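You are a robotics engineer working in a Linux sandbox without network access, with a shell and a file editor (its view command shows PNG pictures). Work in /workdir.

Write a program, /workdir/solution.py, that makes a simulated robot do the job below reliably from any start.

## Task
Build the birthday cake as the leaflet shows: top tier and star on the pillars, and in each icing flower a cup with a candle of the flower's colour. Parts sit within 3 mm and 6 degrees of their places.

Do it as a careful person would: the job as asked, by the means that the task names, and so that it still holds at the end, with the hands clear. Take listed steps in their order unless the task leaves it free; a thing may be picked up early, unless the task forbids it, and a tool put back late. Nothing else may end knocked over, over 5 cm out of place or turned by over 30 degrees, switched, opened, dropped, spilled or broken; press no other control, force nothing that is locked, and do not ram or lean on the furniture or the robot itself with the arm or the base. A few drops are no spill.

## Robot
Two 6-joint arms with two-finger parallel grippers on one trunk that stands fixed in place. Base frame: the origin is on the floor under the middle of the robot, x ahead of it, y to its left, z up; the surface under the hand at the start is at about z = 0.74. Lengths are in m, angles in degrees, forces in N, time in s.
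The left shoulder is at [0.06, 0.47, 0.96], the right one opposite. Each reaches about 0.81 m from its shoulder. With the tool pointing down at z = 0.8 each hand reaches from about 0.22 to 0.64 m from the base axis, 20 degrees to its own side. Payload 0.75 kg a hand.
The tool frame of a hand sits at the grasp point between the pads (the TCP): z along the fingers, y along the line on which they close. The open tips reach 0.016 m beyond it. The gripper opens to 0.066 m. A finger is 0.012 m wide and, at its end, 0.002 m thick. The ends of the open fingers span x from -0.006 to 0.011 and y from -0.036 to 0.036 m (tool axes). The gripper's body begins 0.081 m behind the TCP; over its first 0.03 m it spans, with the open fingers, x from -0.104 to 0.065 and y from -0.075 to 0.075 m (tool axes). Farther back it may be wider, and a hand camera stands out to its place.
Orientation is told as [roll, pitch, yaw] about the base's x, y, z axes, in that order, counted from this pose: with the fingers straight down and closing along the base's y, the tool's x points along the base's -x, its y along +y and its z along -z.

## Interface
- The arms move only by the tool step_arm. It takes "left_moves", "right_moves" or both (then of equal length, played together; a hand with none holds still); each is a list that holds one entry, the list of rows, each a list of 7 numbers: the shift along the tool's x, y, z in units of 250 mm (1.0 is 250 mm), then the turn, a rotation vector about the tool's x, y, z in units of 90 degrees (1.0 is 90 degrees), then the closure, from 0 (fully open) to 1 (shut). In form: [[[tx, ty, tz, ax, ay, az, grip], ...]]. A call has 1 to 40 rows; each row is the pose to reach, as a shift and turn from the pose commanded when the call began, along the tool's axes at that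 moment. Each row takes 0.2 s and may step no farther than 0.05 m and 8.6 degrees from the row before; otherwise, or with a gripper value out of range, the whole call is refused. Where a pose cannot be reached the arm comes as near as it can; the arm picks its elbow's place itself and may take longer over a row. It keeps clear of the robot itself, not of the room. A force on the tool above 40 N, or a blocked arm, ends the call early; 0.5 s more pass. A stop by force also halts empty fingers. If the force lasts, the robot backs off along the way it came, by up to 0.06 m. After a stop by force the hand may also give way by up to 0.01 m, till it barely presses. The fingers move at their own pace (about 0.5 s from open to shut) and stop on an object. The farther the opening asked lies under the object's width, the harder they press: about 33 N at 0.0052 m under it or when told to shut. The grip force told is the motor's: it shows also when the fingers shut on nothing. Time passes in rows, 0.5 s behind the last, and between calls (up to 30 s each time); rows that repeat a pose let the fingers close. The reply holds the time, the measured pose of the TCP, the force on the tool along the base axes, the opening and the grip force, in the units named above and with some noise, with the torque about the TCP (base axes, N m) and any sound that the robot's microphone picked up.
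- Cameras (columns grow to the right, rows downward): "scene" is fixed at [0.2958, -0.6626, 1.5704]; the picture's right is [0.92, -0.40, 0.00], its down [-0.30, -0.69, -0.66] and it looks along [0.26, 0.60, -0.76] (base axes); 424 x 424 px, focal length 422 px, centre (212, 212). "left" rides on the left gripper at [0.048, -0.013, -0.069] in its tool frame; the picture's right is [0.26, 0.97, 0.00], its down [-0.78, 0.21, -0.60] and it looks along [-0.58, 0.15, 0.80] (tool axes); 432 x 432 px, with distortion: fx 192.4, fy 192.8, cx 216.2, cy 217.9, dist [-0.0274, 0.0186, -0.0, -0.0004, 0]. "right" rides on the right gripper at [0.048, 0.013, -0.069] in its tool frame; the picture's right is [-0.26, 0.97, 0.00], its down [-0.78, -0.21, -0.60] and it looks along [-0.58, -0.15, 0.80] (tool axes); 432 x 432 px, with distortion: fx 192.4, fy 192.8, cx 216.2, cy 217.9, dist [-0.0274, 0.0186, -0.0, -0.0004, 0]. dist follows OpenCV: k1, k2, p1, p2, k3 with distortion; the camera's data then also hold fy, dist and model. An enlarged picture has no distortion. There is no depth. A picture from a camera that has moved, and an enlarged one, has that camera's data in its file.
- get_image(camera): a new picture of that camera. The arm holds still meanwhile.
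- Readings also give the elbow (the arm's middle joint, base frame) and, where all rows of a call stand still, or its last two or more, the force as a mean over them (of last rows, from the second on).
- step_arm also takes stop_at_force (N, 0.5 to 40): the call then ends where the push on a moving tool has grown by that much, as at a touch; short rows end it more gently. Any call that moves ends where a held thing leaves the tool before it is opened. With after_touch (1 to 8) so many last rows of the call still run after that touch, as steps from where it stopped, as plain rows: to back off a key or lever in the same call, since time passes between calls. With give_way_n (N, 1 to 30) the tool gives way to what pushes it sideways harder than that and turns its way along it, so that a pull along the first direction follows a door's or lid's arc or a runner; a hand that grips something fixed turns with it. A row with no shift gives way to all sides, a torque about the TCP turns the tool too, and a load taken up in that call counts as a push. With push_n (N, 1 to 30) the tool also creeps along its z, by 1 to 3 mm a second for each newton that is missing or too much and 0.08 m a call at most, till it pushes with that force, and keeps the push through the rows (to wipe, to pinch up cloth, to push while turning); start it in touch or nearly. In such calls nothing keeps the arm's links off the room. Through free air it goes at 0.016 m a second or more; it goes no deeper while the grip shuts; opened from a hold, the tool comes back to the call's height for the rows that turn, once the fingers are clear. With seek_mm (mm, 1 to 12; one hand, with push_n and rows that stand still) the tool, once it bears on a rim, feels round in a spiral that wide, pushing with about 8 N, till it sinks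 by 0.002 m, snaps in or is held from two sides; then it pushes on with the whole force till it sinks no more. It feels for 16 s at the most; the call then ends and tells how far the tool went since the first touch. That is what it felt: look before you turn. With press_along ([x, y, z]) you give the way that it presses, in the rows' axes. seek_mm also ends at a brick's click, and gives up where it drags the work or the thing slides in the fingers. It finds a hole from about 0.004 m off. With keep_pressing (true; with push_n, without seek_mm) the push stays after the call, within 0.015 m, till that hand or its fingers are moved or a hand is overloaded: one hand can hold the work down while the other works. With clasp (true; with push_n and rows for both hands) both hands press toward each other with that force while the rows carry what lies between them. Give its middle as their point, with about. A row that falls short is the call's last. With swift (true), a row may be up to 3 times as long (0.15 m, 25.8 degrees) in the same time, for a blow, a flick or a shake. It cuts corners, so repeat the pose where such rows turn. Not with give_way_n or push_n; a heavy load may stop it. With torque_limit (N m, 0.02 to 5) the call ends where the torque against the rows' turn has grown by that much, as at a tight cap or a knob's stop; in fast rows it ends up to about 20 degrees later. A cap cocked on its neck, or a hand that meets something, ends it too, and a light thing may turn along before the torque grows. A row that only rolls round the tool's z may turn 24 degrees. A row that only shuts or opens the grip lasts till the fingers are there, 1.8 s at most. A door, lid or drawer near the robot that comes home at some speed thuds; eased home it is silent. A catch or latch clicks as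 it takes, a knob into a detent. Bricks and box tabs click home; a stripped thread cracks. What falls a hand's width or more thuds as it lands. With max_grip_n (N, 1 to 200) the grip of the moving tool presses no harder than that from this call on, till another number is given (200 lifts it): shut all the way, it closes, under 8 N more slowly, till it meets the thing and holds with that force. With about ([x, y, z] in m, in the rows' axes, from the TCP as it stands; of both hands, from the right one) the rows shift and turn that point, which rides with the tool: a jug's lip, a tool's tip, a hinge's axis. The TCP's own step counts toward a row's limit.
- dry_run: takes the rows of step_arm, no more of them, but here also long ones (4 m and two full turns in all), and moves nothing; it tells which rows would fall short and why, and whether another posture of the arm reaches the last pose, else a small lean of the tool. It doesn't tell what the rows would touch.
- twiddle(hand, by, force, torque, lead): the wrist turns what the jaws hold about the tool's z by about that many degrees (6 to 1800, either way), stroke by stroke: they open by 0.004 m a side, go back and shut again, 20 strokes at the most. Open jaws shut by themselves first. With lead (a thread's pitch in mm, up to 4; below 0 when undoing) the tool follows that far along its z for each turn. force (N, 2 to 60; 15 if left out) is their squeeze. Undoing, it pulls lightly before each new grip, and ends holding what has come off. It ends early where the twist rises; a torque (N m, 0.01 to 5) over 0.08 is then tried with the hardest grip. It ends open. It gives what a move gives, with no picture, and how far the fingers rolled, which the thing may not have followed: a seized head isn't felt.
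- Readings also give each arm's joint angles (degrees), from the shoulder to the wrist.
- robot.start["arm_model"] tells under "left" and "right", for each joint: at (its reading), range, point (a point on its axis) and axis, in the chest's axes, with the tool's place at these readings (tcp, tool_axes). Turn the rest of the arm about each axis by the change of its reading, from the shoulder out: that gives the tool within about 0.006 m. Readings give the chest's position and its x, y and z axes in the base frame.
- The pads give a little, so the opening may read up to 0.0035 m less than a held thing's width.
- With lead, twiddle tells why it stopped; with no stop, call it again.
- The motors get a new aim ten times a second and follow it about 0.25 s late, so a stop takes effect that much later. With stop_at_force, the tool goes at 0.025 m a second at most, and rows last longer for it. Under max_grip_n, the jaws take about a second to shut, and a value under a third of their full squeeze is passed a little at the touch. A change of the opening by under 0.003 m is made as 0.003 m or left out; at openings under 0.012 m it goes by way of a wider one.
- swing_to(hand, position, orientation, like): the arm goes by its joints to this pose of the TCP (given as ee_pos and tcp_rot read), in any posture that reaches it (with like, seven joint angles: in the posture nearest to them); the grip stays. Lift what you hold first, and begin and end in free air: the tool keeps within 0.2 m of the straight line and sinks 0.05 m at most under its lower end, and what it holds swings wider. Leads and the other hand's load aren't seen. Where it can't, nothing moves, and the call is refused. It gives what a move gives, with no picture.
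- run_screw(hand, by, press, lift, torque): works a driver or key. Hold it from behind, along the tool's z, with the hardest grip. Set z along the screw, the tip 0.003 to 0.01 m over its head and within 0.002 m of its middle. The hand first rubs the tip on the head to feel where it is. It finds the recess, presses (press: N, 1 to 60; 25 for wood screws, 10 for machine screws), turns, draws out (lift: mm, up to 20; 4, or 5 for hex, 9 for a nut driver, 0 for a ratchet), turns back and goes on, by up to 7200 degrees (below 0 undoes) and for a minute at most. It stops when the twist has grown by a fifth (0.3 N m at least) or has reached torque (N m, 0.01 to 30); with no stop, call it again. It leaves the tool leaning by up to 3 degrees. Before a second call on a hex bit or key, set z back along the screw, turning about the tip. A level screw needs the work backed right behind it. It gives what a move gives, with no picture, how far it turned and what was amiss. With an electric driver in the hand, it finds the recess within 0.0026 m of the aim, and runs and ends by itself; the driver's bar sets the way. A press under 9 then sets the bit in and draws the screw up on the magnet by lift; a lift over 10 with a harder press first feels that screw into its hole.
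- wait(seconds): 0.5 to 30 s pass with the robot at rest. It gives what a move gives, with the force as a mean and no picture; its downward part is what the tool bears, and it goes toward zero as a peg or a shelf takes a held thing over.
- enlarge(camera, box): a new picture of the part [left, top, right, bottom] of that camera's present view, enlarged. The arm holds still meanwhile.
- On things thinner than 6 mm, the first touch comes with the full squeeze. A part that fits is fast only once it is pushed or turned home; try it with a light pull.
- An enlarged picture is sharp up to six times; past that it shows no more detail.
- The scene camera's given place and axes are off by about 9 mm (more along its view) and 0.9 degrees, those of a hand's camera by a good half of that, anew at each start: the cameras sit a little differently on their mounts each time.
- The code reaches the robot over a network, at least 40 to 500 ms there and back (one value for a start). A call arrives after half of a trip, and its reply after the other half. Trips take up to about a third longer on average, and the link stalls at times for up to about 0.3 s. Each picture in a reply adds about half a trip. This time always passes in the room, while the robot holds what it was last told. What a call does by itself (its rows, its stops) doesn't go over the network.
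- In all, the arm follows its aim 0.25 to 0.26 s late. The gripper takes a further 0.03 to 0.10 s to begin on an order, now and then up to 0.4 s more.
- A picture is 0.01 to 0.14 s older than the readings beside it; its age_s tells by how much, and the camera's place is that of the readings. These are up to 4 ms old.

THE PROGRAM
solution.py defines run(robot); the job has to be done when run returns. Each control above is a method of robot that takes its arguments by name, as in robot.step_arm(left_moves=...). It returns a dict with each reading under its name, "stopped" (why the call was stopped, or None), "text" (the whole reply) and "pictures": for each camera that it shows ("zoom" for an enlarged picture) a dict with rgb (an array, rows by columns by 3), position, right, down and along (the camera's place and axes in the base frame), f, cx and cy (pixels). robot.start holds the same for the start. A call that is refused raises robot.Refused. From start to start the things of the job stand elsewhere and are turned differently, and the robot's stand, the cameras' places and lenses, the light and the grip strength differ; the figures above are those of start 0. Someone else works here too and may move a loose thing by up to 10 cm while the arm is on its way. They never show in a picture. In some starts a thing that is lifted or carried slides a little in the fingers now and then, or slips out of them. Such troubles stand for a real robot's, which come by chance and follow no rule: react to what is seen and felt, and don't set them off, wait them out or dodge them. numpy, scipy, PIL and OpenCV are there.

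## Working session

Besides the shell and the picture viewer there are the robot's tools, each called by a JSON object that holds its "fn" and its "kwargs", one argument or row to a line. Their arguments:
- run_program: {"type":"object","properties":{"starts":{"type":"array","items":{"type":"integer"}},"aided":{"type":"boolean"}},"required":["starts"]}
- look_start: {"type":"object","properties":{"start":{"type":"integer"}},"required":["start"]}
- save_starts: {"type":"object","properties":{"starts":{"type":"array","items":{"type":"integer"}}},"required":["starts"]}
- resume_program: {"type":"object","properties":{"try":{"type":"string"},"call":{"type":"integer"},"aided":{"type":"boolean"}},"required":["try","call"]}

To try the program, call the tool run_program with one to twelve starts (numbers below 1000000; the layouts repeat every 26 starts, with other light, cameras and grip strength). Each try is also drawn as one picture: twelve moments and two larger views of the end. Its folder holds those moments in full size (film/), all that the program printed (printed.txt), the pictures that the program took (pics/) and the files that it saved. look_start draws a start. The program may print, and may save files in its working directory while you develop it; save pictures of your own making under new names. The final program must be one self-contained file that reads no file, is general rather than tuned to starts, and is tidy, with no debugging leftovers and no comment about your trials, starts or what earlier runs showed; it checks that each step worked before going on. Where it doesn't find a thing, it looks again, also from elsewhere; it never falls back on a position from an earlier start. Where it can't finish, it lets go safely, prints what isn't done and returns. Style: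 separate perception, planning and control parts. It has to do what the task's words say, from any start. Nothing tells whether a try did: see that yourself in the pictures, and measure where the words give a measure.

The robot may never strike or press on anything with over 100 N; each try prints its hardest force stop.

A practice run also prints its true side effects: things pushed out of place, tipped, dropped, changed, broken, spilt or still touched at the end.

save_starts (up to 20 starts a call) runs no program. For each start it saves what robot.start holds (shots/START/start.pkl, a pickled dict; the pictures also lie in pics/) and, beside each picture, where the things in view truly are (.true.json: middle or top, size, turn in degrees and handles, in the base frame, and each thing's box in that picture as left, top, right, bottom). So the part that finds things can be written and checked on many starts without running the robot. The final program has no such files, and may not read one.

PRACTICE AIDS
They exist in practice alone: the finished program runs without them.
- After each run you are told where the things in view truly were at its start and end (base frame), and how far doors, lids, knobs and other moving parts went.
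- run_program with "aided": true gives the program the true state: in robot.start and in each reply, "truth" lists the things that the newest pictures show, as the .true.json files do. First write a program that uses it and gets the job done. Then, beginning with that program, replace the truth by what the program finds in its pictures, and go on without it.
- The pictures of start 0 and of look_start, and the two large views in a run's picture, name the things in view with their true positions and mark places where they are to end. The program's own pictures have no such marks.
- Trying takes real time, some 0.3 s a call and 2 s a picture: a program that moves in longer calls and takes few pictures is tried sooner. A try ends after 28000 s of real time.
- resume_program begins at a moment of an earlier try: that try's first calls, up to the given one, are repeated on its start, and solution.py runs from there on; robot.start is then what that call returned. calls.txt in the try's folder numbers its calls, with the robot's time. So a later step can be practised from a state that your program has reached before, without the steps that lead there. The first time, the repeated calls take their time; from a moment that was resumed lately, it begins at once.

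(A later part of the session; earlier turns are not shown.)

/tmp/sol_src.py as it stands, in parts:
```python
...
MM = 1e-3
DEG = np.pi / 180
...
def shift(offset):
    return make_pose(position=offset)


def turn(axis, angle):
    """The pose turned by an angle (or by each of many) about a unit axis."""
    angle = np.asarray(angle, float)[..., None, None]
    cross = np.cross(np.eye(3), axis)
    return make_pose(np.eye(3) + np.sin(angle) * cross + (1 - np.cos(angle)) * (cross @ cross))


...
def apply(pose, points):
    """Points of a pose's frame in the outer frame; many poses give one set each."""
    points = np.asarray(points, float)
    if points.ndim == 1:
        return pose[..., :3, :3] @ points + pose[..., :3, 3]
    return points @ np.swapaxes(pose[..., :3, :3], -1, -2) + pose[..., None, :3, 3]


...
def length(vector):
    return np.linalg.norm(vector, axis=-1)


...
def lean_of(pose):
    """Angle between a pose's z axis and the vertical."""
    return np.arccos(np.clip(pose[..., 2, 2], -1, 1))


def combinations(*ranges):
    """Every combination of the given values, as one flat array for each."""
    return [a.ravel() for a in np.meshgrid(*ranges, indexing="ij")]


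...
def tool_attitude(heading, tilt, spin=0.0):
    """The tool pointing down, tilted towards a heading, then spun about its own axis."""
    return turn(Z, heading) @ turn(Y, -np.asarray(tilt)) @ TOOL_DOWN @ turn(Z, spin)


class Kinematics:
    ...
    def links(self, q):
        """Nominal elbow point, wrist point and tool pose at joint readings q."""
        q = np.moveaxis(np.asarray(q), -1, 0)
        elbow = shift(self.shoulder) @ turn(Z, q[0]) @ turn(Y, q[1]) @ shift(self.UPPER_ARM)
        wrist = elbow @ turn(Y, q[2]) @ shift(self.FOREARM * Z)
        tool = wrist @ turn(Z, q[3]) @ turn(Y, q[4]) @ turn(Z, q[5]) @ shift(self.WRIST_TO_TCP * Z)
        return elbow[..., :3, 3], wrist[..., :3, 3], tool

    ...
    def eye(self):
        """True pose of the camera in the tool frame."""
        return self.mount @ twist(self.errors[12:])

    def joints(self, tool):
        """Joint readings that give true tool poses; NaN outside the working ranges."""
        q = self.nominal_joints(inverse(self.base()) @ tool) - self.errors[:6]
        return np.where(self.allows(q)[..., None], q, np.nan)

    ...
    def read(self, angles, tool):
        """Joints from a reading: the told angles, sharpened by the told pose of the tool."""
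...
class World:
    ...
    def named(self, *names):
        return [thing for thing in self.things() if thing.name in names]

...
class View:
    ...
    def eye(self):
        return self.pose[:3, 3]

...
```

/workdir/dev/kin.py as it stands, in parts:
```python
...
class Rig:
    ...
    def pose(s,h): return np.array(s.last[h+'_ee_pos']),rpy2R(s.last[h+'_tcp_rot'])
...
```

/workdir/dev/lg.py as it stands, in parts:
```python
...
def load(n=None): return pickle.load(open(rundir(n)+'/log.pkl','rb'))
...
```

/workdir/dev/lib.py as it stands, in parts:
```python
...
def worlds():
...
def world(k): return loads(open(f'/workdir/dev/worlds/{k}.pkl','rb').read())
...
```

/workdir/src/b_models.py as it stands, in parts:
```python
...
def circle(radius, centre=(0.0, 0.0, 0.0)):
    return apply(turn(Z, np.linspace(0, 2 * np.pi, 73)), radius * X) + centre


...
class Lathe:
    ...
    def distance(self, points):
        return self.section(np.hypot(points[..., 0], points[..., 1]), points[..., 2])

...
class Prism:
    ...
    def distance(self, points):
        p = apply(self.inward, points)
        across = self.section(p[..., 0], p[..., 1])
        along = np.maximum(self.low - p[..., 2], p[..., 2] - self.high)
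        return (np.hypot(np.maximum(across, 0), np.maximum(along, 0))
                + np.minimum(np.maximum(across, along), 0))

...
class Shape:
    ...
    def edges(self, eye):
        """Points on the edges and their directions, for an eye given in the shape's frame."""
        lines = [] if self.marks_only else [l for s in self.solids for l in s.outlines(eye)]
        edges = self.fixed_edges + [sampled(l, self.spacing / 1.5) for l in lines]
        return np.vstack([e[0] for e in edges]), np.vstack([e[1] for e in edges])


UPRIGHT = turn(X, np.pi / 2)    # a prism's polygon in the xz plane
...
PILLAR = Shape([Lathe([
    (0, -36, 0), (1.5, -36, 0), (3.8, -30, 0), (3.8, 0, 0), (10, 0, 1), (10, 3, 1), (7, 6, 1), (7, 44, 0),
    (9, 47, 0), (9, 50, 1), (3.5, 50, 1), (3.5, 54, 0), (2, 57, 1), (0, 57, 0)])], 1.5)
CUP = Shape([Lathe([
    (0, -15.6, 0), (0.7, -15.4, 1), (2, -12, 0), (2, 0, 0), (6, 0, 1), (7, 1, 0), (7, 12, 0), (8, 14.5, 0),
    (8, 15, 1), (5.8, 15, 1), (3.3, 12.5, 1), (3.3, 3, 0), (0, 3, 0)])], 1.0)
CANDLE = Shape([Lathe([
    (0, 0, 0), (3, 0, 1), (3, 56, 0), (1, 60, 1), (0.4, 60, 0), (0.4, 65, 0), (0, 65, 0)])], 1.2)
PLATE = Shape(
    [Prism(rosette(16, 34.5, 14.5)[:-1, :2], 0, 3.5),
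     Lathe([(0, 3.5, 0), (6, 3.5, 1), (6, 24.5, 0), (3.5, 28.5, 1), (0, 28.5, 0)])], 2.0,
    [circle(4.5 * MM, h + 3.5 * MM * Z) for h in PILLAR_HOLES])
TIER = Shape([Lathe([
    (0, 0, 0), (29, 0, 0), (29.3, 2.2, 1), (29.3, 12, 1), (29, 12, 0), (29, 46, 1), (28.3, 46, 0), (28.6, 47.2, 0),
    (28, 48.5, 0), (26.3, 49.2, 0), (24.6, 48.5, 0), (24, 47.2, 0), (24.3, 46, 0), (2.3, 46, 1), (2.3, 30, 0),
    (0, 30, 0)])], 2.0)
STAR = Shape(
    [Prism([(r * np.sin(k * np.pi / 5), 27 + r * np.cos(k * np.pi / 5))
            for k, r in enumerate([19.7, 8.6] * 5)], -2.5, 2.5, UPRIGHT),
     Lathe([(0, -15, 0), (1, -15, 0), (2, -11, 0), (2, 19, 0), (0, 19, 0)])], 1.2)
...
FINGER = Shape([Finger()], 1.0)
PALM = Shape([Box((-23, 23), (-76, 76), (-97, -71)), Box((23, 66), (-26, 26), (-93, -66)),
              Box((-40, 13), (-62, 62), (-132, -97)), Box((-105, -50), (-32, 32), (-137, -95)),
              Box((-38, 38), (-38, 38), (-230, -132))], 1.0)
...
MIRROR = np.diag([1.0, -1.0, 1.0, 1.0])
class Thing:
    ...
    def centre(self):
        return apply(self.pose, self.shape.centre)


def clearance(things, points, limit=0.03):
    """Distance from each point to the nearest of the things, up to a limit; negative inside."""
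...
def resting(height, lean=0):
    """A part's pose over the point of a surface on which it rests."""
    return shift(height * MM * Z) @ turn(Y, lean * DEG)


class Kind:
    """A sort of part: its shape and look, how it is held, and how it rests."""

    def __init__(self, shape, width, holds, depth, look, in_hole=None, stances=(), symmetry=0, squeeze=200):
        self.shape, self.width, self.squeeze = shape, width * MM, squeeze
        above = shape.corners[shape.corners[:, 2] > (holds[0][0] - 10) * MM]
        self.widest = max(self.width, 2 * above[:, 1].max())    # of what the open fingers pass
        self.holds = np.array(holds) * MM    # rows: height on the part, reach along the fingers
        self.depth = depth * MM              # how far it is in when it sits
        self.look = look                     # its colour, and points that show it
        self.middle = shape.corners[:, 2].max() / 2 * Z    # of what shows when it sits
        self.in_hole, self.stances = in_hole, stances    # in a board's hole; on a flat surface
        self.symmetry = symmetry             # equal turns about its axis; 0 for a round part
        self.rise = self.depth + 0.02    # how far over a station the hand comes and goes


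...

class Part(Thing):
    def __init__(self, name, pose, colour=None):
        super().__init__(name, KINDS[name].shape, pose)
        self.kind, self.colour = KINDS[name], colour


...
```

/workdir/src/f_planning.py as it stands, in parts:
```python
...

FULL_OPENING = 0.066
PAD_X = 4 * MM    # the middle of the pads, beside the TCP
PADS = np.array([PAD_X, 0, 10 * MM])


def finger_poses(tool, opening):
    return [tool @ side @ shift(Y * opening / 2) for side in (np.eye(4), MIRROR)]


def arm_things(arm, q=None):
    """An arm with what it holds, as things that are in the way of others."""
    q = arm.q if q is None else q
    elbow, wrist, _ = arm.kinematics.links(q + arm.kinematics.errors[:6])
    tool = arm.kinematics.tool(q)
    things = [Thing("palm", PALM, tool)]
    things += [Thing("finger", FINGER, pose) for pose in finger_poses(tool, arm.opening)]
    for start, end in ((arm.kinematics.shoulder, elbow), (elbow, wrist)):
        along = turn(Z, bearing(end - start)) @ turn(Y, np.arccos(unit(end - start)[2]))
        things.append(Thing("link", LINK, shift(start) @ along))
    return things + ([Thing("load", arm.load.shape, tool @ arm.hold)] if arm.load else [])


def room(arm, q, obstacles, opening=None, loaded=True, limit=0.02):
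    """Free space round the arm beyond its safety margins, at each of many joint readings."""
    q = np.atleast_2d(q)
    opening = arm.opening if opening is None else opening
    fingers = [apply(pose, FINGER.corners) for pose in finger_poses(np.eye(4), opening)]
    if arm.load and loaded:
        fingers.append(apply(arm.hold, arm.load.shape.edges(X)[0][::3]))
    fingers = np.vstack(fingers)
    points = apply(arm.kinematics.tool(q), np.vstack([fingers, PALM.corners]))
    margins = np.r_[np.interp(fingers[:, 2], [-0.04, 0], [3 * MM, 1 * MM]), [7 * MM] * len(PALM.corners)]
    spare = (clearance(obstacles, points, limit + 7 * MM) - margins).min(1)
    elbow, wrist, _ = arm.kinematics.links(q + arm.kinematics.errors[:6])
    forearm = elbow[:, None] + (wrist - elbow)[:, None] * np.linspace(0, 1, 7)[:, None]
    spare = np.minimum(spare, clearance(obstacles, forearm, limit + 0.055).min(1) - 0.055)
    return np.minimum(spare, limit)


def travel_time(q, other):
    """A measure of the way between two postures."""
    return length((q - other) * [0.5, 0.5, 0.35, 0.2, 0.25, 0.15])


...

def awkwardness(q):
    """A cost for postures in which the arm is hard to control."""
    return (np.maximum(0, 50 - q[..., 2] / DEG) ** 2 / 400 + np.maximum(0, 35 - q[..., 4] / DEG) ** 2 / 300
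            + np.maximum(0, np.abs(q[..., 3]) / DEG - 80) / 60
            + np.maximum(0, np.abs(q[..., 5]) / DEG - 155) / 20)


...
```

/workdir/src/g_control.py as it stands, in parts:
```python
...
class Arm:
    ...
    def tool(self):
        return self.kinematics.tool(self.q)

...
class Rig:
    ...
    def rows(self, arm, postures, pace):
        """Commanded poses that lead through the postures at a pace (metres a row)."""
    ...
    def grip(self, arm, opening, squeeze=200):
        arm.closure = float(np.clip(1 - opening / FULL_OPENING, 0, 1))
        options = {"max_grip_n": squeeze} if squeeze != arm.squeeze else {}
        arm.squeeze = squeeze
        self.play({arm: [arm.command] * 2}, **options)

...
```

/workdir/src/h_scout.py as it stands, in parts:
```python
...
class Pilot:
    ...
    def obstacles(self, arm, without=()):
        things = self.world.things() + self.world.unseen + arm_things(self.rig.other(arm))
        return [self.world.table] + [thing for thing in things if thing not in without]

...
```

View /workdir/pics/o.png

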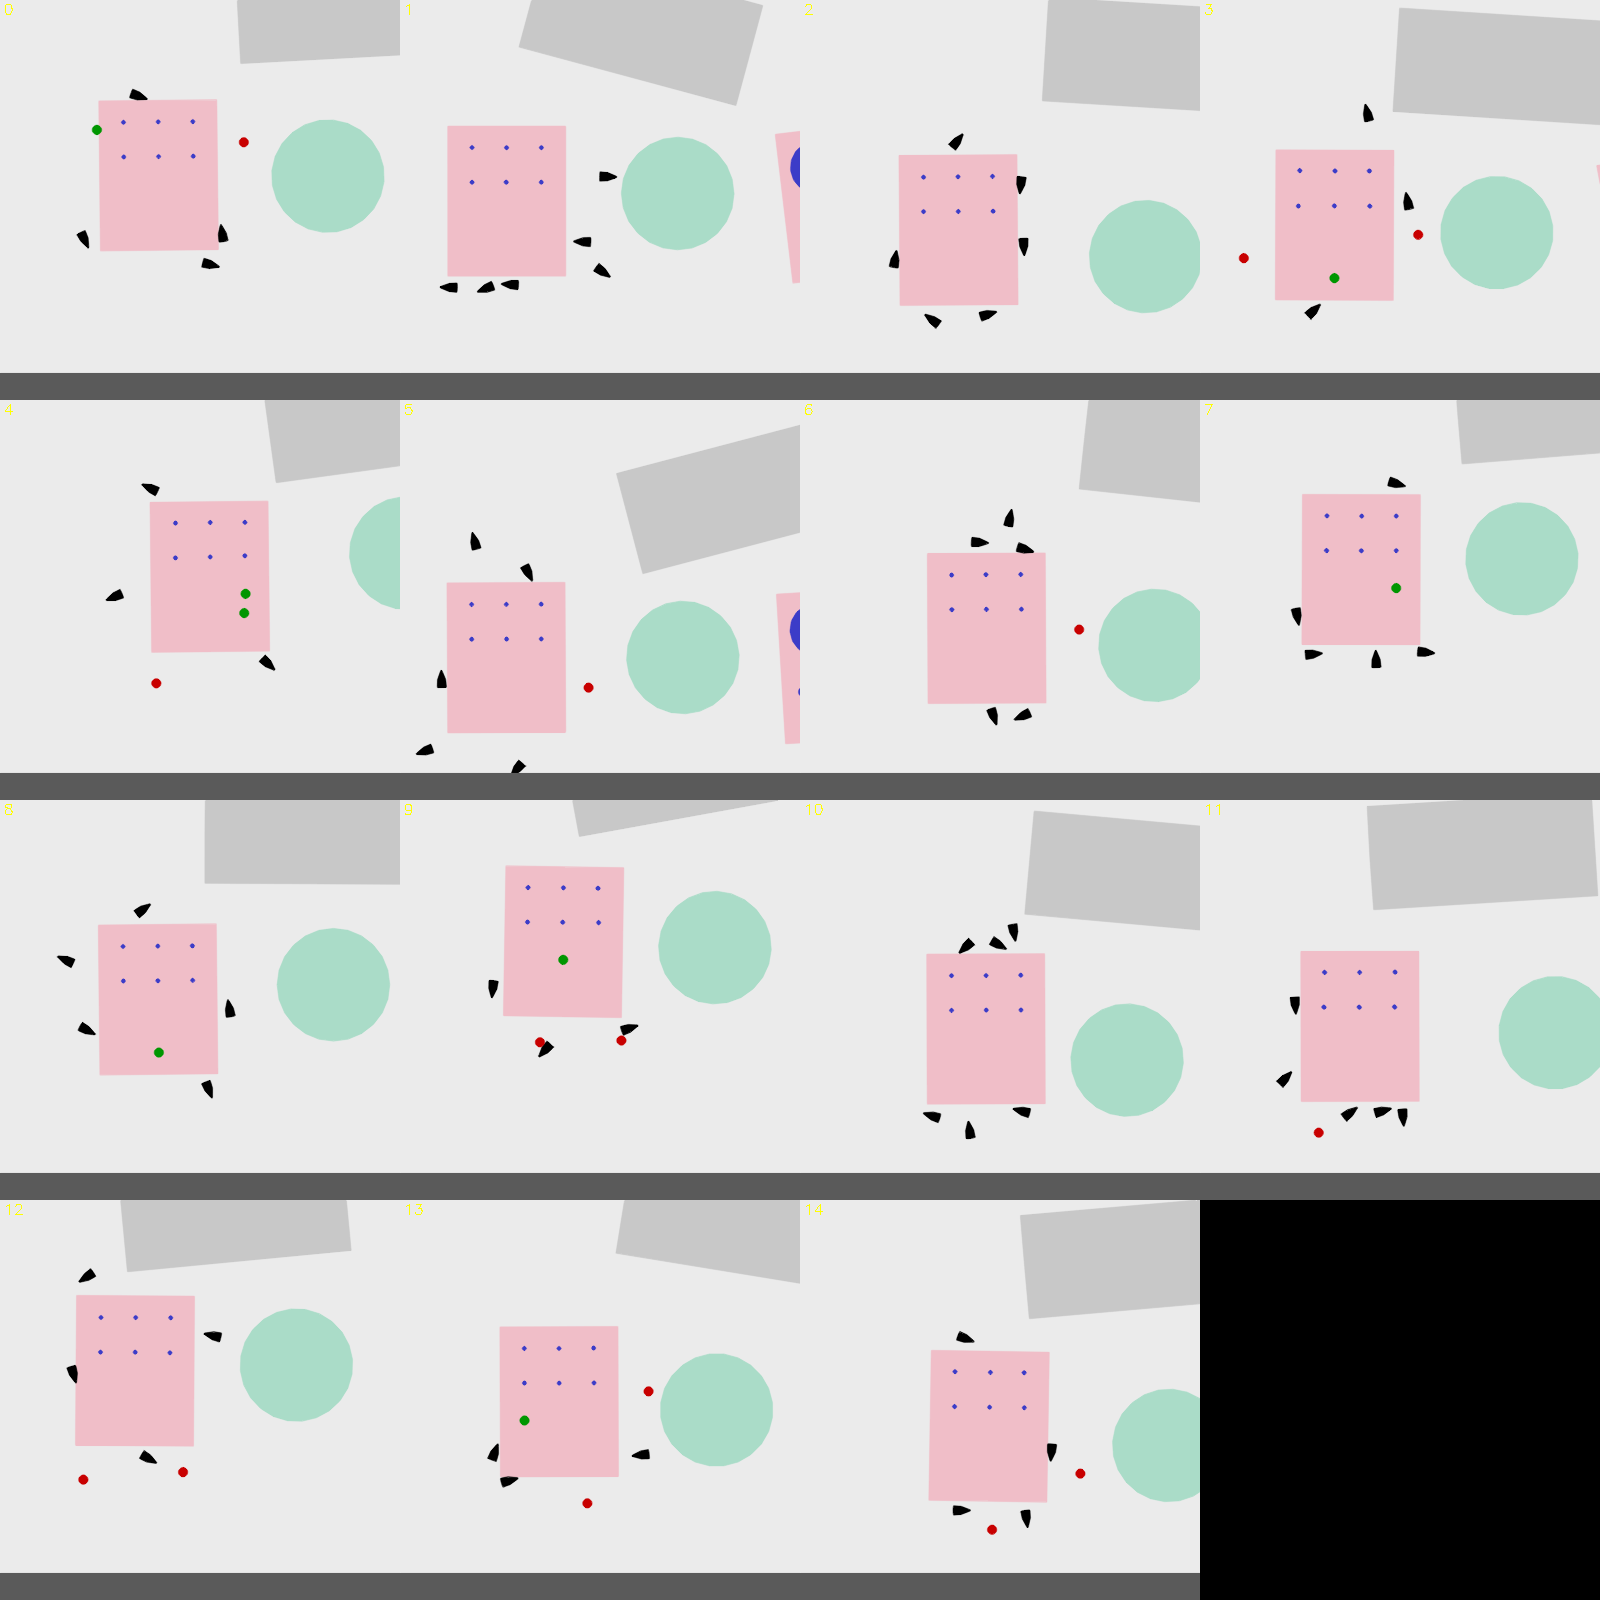

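```bash
cd /workdir; python3 - <<'EOF'
p='src/b_models.py'; s=open(p).read()
a=s.index('class Kind:'); b=s.index('class Part(Thing)')
s=s[:a]+'''FULL_OPENING = 0.066
PAD_X = 4 * MM    # the middle of the pads, beside the TCP
PADS = np.array([PAD_X, 0, 10 * MM])
SIDES = np.arange(0, 360, 10) * DEG


def finger_poses(tool, opening):
    return [tool @ side @ shift(Y * opening / 2) for side in (np.eye(4), MIRROR)]


class Grip:
    """A way to hold a part: tool poses in its frame, and the widths shut on it and open round it."""

    def __init__(self, shape, poses, width, opening, cost=0.0):
        self.shape, self.rows, self.cost = shape, poses, cost
        self.width, self.opening = width * MM, opening * MM

    @functools.cached_property
    def grasps(self):
        """The poses at which the pads close on the part (rows), from each of its sides (columns)."""
        fits = np.ones(len(self.rows), bool)
        for fingers in finger_poses(self.rows, self.width + 0.9 * MM):
            fits &= self.shape.distance(apply(fingers, FINGER.corners)).min(-1) > 0
            fits &= FINGER.distance(apply(np.linalg.inv(fingers), self.shape.corners)).min(-1) > 0
        return turn(Z, SIDES) @ self.rows[fits, None]


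def across(*holds):
    """Tool poses that close across a part's axis; a hold is a height on it and a reach along the fingers."""
    attitudes = tool_attitude(0.0, np.arange(-180, 180, 5) * DEG)
    return np.concatenate([shift(height * MM * Z) @ attitudes @ shift(-PAD_X * X - reach * MM * Z)
                           for height, reach in holds])


def endwise(height, off_axis, reach):
    """Tool poses that close along a part's axis, at a height and some way off the axis."""
    swing, spin = combinations(np.arange(-60, 61, 15) * DEG, [np.pi / 2, -np.pi / 2])
    return (shift(MM * (height * Z + off_axis * X)) @ tool_attitude(np.pi + swing, np.pi / 2, spin)
            @ shift(-PAD_X * X - reach * MM * Z))


class Kind:
    """A sort of part: its shape and look, how it is held, and how it rests."""

    def __init__(self, shape, grips, depth, look, in_hole=None, stances=(), symmetry=0, squeeze=200):
        self.shape, self.look, self.squeeze = shape, look, squeeze    # look: a colour, and points of it
        self.grips = [Grip(shape, *grip) for grip in grips]    # the first one serves to put it in
        self.depth = depth * MM                                # how far it is in when it sits
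        self.rise = self.depth + 0.02                          # how high the hand comes and goes
        self.middle = shape.corners[:, 2].max() / 2 * Z        # of what shows when it sits
        self.in_hole, self.stances = in_hole, stances          # in a board's hole; on a flat surface
        self.symmetry = symmetry                               # equal turns; 0 for a round part


def on_axis(*heights):
    return np.outer(heights, Z) * MM


KINDS = {
    "pillar": Kind(PILLAR, [(across((22, 9), (30, 9)), 14, 26)], 36,
                   ("white speck", on_axis(3, 25, 47, 50)), resting(19), [resting(10, 91)]),
    "cup": Kind(CUP, [(across((8, 12), (9, 13.5)), 16, 24), (across((-8, 12), (-8, 13.5)), 4, 12, 0.3),
                      (endwise(7.5, 5.5, 13), 15, 23, 0.8)], 15,
                ("white speck", on_axis(3, 8, 13)), resting(0), [resting(7, 86), resting(15, 180)]),
    "plate": Kind(PLATE, [(across((16, 9)), 12, 20)], 7,
                  ("white", circle(43 * MM, 4 * MM * Z)[:-1:6]), None, [resting(0)], symmetry=4),
    "tier": Kind(TIER, [(across((30, 4)), 58, 66)], 25,
                 ("mint", circle(20 * MM, 46 * MM * Z)[:-1:9]), None, [resting(0)], squeeze=4),
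    "star": Kind(STAR, [(across((27, 8)), 5, 13)], 15, ("gold speck", on_axis(22, 27, 33)),
                 resting(-2), [shift(2.5 * MM * Z) @ UPRIGHT], symmetry=2),
    "candle": Kind(CANDLE, [(across((38, 9), (46, 9), (46, 14)), 6, 14)], 12,
                   ("{} speck", on_axis(22, 29, 36, 44, 53)), resting(-17), [resting(3, 90)]),
}


'''+s[b:]
open(p,'w').write(s)

p='src/f_planning.py'; s=open(p).read()
a=s.index('FULL_OPENING = 0.066'); b=s.index('def arm_things')
s=s[:a]+s[b:]
a=s.index('def room('); b=s.index('def travel_time')
s=s[:a]+'''def room(arm, q, obstacles, opening=None, limit=0.02, stride=1):
    """Free space round the arm beyond its safety margins, at each of many joint readings.

    The hand is taken as it is, or empty at a given opening. A stride over 1 makes it a quick look.
    """
    q = np.atleast_2d(q)
    fingers = [apply(pose, FINGER.corners) for pose in finger_poses(np.eye(4), opening or arm.opening)]
    if arm.load and opening is None:
        fingers.append(apply(arm.hold, arm.load.shape.edges(X)[0][::3]))
    fingers = np.vstack(fingers)
    points = apply(arm.kinematics.tool(q), np.vstack([fingers, PALM.corners])[::stride])
    margins = np.r_[np.interp(fingers[:, 2], [-0.04, 0], [3 * MM, 1 * MM]), [7 * MM] * len(PALM.corners)]
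    spare = (clearance(obstacles, points, limit + 7 * MM) - margins[::stride]).min(1)
    elbow, wrist, _ = arm.kinematics.links(q + arm.kinematics.errors[:6])
    forearm = elbow[:, None] + (wrist - elbow)[:, None] * np.linspace(0, 1, 7)[:, None]
    spare = np.minimum(spare, clearance(obstacles, forearm, limit + 0.055).min(1) - 0.055)
    return np.minimum(spare, limit)


'''+s[b:]
a=s.index('def awkwardness')
s=s[:a].rstrip()+'\n'
open(p,'w').write(s)
EOF
mv src/g_control.py src/h_control.py; mv src/h_scout.py src/i_scout.py; mv src/j_job.py src/k_job.py
cat > src/g_moves.py <<'EOF'


# ======================================================================================
# Planning: how a part is taken and put, and how the cake is brought round
# ======================================================================================

def awkwardness(q):
    """A cost for postures in which the arm is hard to control."""
    return (np.maximum(0, 50 - q[..., 2] / DEG) ** 2 / 400 + np.maximum(0, 35 - q[..., 4] / DEG) ** 2 / 300
            + np.maximum(0, np.abs(q[..., 3]) / DEG - 80) / 60
            + np.maximum(0, np.abs(q[..., 5]) / DEG - 155) / 20)


class Stations:
    """Tool poses at which an arm might work, each reached from above, with their costs.

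    A cost is a lower bound until the room at its station is checked. Slack is taken off the margins.
    """

    def __init__(self, arm, tools, obstacles, opening, rise, slack=0.0):
        self.arm, self.obstacles, self.opening, self.slack = arm, obstacles, opening, slack
        self.cost, self.checked = np.full(tools.shape[:-2], np.inf), np.zeros(tools.shape[:-2], bool)
        self.q = np.full(self.cost.shape + (3, 6), np.nan)
        downward = tools[..., 2, 2] < 0.1
        q = arm.kinematics.joints(shift(np.outer([0, rise / 2, rise], Z)) @ tools[downward][:, None])
        cost = np.maximum(awkwardness(q[:, 0]), awkwardness(q[:, 2]) / 2) + length(q[:, 2] - q[:, 0])
        self.q[downward], self.cost[downward] = q, np.where(np.isnan(q).any((1, 2)), np.inf, cost)

    def check(self, merit, count=48):
        """Checks the room at the unchecked stations of least finite merit."""
        merit = np.where(self.checked, np.inf, merit).ravel()
        which = np.argsort(merit)[:min(count, np.isfinite(merit).sum())]
        self.checked.flat[which] = True
        q, least = self.q.reshape(-1, 3, 6)[which], np.full(len(which), 5 * MM)
        for level, stride in ((0, 9), (0, 1), (1, 2), (2, 2)):
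            left = least >= -self.slack
            if left.any():
                spare = room(self.arm, q[left, level], self.obstacles, self.opening, 5 * MM, stride)
                least[left] = np.minimum(least[left], spare)
        self.cost.flat[which] += np.where(least < -self.slack, np.inf, 1.2 * (1 - least / (5 * MM)) ** 2)


def cheapest(first, second, partner, limit=np.inf):
    """The checked pair of stations of least cost under a limit: that cost and their indices, or None.

    partner(costs, back) gives each station of the first set, or back of the second one, the least
    cost among the stations of the other set that go with it.
    """
    while True:
        total = first.cost + partner(second.cost, False)
        if total.min() >= limit:
            return None
        one = np.unravel_index(total.argmin(), total.shape)
        alone = np.full(total.shape, np.inf)
        alone[one] = 0
        mates = second.cost + partner(alone, True)
        other = np.unravel_index(mates.argmin(), mates.shape)
        if first.checked[one] and second.checked[other]:
            return total[one], one, other
        first.check(np.where(total < limit, total, np.inf))
        total = second.cost + partner(first.cost, True)
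        second.check(np.where(total < limit, total, np.inf))


class Transfer:
    """How an arm takes a part (a grip, and the tool in the part's frame) and where it puts it."""

    def __init__(self, arm, part, grip, grasp, goal, cost):
        self.arm, self.part, self.grip, self.grasp, self.goal, self.cost = arm, part, grip, grasp, goal, cost


def stations_at(arm, kind, grip, pose, obstacles, slack=0.0):
    return Stations(arm, pose @ grip.grasps, obstacles, grip.opening, kind.rise, slack)


def best_transfer(arm, part, grip, taking, goal, putting, limit=np.inf):
    """The cheapest transfer between the stations at a part and those at its goal, or None."""
    step = len(SIDES) // (part.kind.symmetry or len(SIDES))

    def partner(costs, _):
        return np.tile(costs.reshape(len(costs), -1, step).min(1), len(SIDES) // step)

    found = cheapest(taking, putting, partner, limit - grip.cost)
    if found:
        cost, one, other = found
        return Transfer(arm, part, grip, grip.grasps[one], goal @ turn(Z, SIDES[other[1]] - SIDES[one[1]]),
                        cost + grip.cost)
EOF
cat > dev/t19.py <<'EOF'
from lib import *
for k,kind in KINDS.items():
    for g in kind.grips: t=time.time(); print(k,g.grasps.shape[:2],round(time.time()-t,2),end='; ')
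print()
def best(st):
    while True:
        if np.isinf(st.cost.min()): return None
        i=np.unravel_index(st.cost.argmin(),st.cost.shape)
        if st.checked[i]: return i
        st.check(st.cost)
for k in worlds():
    job=world(k); W=job.world; arm=job.rig.arms[0]; W.unseen=[]; t=time.time(); out=''
    for p in W.loose:
        if p.name!='cup': continue
        ob=[o for o in job.pilot.obstacles(arm,[p]) if o.name!='cup']; res=[]
        for g in p.kind.grips:
            st=stations_at(arm,p.kind,g,p.pose,ob,1.5*MM); i=best(st); res.append(st.cost[i]+g.cost if i else 99)
        if min(res)>1.5:
            ob=[o for o in ob if o.name!='candle']
            for g in p.kind.grips:
                st=stations_at(arm,p.kind,g,p.pose,ob,1.5*MM); i=best(st); res.append(st.cost[i]+g.cost if i else 99)
        out+=' | '+' '.join(f'{c:.1f}' if c<99 else '-' for c in res)+(f' @{p.centre[:2].round(2)}' if len(res)>3 else '')
    print(k,out,round(time.time()-t,1))
EOF
cd dev; python3 t19.py
```

```text
pillar (65, 36) 0.01; cup (144, 36) 0.01; cup (78, 36) 0.01; cup (10, 36) 0.0; plate (31, 36) 0.01; tier (72, 36) 0.0; star (72, 36) 0.0; candle (216, 36) 0.01; 
0  | 0.2 0.7 0.9 | 0.3 0.7 0.9 | 0.1 - - | 1.1 0.4 - | - - - - - - @[0.69 0.29] | - - 0.9 1.9
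1  | 0.2 0.6 1.4 | 0.2 0.8 0.9 | 0.9 0.9 1.0 | 1.9 1.6 1.0 | 0.2 0.7 0.9 | 1.1 0.9 0.9 4.5
2  | 0.9 1.2 0.9 | 0.5 1.2 1.0 | - 2.4 1.0 | - 1.3 0.9 | - - 1.6 - - 1.6 @[0.52 0.14] | 1.3 1.2 1.4 2.9
3  | 0.5 1.1 0.9 | 0.4 0.4 - | 0.1 - - | 0.4 1.1 1.0 | 0.2 0.4 - | 0.7 - - 3.3
4  | 0.5 0.4 - | - 1.8 1.3 | 0.5 1.2 0.9 | 0.9 1.2 0.9 | 0.5 - - | 0.1 - - 4.8
5  | - 1.7 1.0 | 0.6 0.4 - | 0.2 1.9 0.9 | 0.3 0.8 0.9 | - 2.1 1.0 | - - - - - - @[0.18 0.33] 3.6
6  | 0.7 0.4 - | 0.8 0.7 0.9 | 0.4 0.8 1.9 | 1.2 1.7 0.9 | 0.7 - - | - - - - - - @[0.59 0.13] 2.3
7  | - 2.4 1.0 | 1.6 0.9 0.9 | 0.4 1.0 0.9 | 1.3 0.9 0.9 | 0.1 - - | - - - - - - @[0.71 0.18] 3.6
8  | 0.3 0.8 0.9 | 0.3 0.8 0.9 | 0.2 1.4 0.9 | 0.2 0.6 0.9 | 1.6 2.6 1.8 1.6 1.3 1.5 @[0.67 0.28] | 0.1 - - 3.9
9  | 0.1 - - | 1.4 1.4 0.9 | 0.8 1.7 0.9 | 0.3 0.8 0.9 | 1.2 0.4 - | - 0.4 - 3.9
10  | 0.4 1.1 1.0 | 0.2 0.8 0.9 | 1.4 2.2 0.9 | 1.6 - 1.1 | 1.1 1.1 - | 1.3 - 1.6 2.9
11  | - 1.3 0.9 | 0.5 1.2 0.9 | 0.4 0.9 0.9 | 1.0 0.4 - | 0.5 1.4 1.0 | 1.5 1.6 0.9 4.2
12  | - 2.0 2.1 - 2.0 2.1 @[0.62 0.15] | - - - - - 1.3 @[0.73 0.39] | 0.8 1.0 0.9 | 1.0 0.4 - | 0.6 0.4 - | - - 1.4 4.4
13  | 0.2 0.7 0.9 | 0.1 - - | - - 1.6 - - 1.6 @[0.34 0.34] | 0.6 0.4 - | 0.6 0.4 - | 2.2 2.4 0.9 4.6
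14  | 1.2 0.8 0.9 | 0.6 0.4 - | 0.3 0.8 0.9 | 0.5 0.4 - | - - 0.9 | 0.7 1.4 0.9 4.2
```

```bash
cd /workdir/dev; cat > t20.py <<'EOF'
from lib import *
for k,xy in ((0,(.69,.29)),(5,(.18,.33)),(6,(.59,.13)),(7,(.71,.18)),(12,(.73,.39))):
    job=world(k); W=job.world; arm=job.rig.arms[0]; W.unseen=[]
    p=min(W.loose,key=lambda p:length(p.centre[:2]-xy)); print(k,p.pose[:3,3],p.pose[:3,2],'board',clearance(W.named('board'),apply(p.pose,on_axis(-15,0,15)))/MM)
    ob=[o for o in job.pilot.obstacles(arm,[p]) if o.name!='cup']
    for g in p.kind.grips:
        st=stations_at(arm,p.kind,g,p.pose,ob); ok=np.argwhere(np.isfinite(st.cost)); q=st.q[tuple(ok.T)][:,0]
        if not len(q): print('  no ik'); continue
        sp=np.concatenate([room(arm,b,ob,g.opening) for b in np.array_split(q,len(q)//200+1)]); i=sp.argmax(); T=arm.kinematics.tool(q[i])
        print('  ',len(q),'best',round(sp[i]/MM,1),'tilt',round(180-lean_of(T)/DEG),np.degrees(q[i]).round(),{o.name:round(room(arm,q[i],[o],g.opening)[0]/MM,1) for o in ob if room(arm,q[i],[o],g.opening)[0]<.003})
EOF
python3 t20.py
```

```text
0 [0.691 0.29  0.747] [0.325 0.943 0.066] board [ 4.   8.8 14. ]
   229 best -9.9 tilt 20 [-16.  65.  42.  -1.  53.  97.] {'table': np.float64(-2.2), 'board': np.float64(-9.9), 'candle': np.float64(-1.6)}
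   131 best -9.7 tilt 21 [-16.  65.  41.  -7.  54. 101.] {'table': np.float64(-0.2), 'board': np.float64(-9.7), 'candle': np.float64(-2.8)}
   13 best -3.5 tilt 20 [-18.  66.  39.   6.  54.   1.] {'board': np.float64(-3.5), 'candle': np.float64(2.1)}
5 [0.178 0.332 0.745] [ 0.758 -0.651  0.036] board [30. 30. 30.]
   1842 best -3.6 tilt 30 [-33.  24. 136. -19.  46.  29.] {'table': np.float64(-3.6), 'stand': np.float64(1.3), 'board': np.float64(2.6)}
   661 best -11.9 tilt 41 [ -13.   25.  146.  -42.   44. -108.] {'table': np.float64(-3.3), 'stand': np.float64(-11.9), 'shoulders': np.float64(1.7), 'board': np.float64(-8.2)}
   130 best -15.7 tilt 50 [ -3.  33. 144. -51.  50.  -2.] {'table': np.float64(-15.4), 'stand': np.float64(-15.0), 'board': np.float64(-15.7)}
6 [0.591 0.128 0.746] [0.28  0.958 0.068] board [ 3.6  7.6 12. ]
   357 best -8.2 tilt 28 [-26.  64.  45. -24.  59.  97.] {'table': np.float64(-0.7), 'board': np.float64(-8.2), 'candle': np.float64(-0.3)}
   131 best -10.0 tilt 20 [-37.  60.  53.  12.  47.  68.] {'table': np.float64(-1.8), 'board': np.float64(-10.0), 'candle': np.float64(1.5)}
   60 best -3.8 tilt 15 [-37.  64.  41.  14.  61. -21.] {'board': np.float64(-3.8)}
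7 [0.714 0.181 0.747] [0.282 0.957 0.07 ] board [16.94  21.121 25.303]
   41 best -10.9 tilt 40 [-21.  66.  47.  -8.  29. -84.] {'table': np.float64(-4.4), 'board': np.float64(-10.9), 'candle': np.float64(1.8)}
   17 best -16.3 tilt 50 [-26.  63.  58.  27.  12.  60.] {'table': np.float64(-4.1), 'board': np.float64(-16.3), 'candle': np.float64(-4.9)}
   25 best -4.3 tilt 40 [-26.  66.  46.  18.  32. -20.] {'board': np.float64(-4.3), 'candle': np.float64(2.4)}
12 [0.726 0.389 0.746] [ 0.55  -0.833  0.065] board [26.782 30.    30.   ]
   193 best -3.0 tilt 27 [  -6.   64.   46.   -4.   45. -125.] {'table': np.float64(-2.9), 'board': np.float64(-3.0), 'candle': np.float64(-0.3)}
   228 best -1.6 tilt 35 [  2.  63.  51. -36.  46. -98.] {'table': np.float64(-1.4), 'board': np.float64(-1.6)}
   30 best -5.0 tilt 35 [-13.  66.  43.  30.  50. -64.] {'board': np.float64(2.7), 'candle': np.float64(-5.0)}
```

```bash
cd /workdir/dev; ls ../src; python3 -c "
import pickle
s=pickle.load(open('/workdir/shots/0/start.pkl','rb'))
for j in s['arm_model']['left']['joints'] if isinstance(s['arm_model']['left'],dict) and 'joints' in s['arm_model']['left'] else s['arm_model']['left'].items(): print(j)
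"; sed -n 1,30p kin.py
```

```text
a_geometry.py
b_models.py
c_fitting.py
d_finding.py
f_planning.py
g_moves.py
h_control.py
i_scout.py
k_job.py
('at', [40.28, 6.18, 0.0, 81.02, 0.05, 93.41, 40.23])
('range', [[-175.0, 175.0], [-104.0, 70.0], [0.0, 0.0], [2.0, 178.0], [-175.0, 175.0], [-105.0, 126.0], [-175.0, 175.0]])
('point', [[0.06, 0.47, -0.048], [0.06, 0.47, 0.0], [0.06, 0.47, 0.0], [0.1298, 0.4108, 0.2918], [0.2822, 0.2817, 0.3016], [0.3584, 0.2171, 0.3065], [0.3575, 0.2177, 0.2017]])
('axis', [[0.0, 0.0, -1.0], [0.6466, 0.7628, 0.0], [0.0, 0.0, 0.0], [0.6466, 0.7628, 0.0], [-0.7619, 0.6458, -0.0487], [0.6466, 0.7628, -0.0008], [0.0087, -0.0063, 0.9999]])
('slides', [False, False, False, False, False, False, False])
('tcp', [0.3567, 0.2183, 0.1067])
('tool_axes', [[-1.0, 0.0003, 0.0079], [0.0003, 1.0, 0.0063], [-0.0079, 0.0063, -0.9999]])
import numpy as np, cv2, pickle, time
from scipy.spatial.transform import Rotation as Ro
np.set_printoptions(precision=4,suppress=True,linewidth=200)
R0=np.diag([-1.,1,-1])
def rotv(v): return Ro.from_rotvec(v).as_matrix()
def logr(R): return Ro.from_matrix(R).as_rotvec()
def Rx(a): c,s=np.cos(a),np.sin(a); return np.array([[1,0,0],[0,c,-s],[0,s,c]])
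def Ry(a): c,s=np.cos(a),np.sin(a); return np.array([[c,0,s],[0,1,0],[-s,0,c]])
def Rz(a): c,s=np.cos(a),np.sin(a); return np.array([[c,-s,0],[s,c,0],[0,0,1]])
def rpy2R(r): return Ro.from_euler('xyz',r,degrees=True).as_matrix()@R0
def R2rpy(R): return Ro.from_matrix(R@R0).as_euler('xyz',degrees=True)
SIDE={'left':1,'right':-1}
# canonical joints: q1 about +z, q2,q3 pitch, q4 roll about forearm, q5 pitch, q6 roll about tool z
def canon(h,j):
    j=np.radians(np.array(j,float)[[0,1,3,4,5,6]]); s=-SIDE[h]
    return j*np.array([s,1,1,s,1,s])
def uncanon(h,q):
    s=-SIDE[h]; j=np.degrees(q*np.array([s,1,1,s,1,s])); return [j[0],j[1],0.,*j[2:]]
def fk(h,q,full=False):
    S=np.array([.06,.47*SIDE[h],.96])
    A=Rz(q[0])@Ry(q[1]); E=S+A@np.array([.05955,0,.3])
    B=A@Ry(q[2]); W=E+B@np.array([0,0,.3])
    C=B@Rz(q[3])@Ry(q[4]); R=C@Rz(q[5]); p=W+R[:,2]*.1998
    if full:
        ax=[np.array([0,0,1.]),A[:,1],A[:,1],B[:,2],C[:,1],R[:,2]]
        return p,R,ax,[S,S,E,W,W,W]
    return p,R
LO=np.radians([-175,-104,2,-175,-105,-175]);HI=np.radians([175,70,178,175,126,175])
def ik(h,p,R):
    S=np.array([.06,.47*SIDE[h],.96]); W=p-R[:,2]*.1998-S
```

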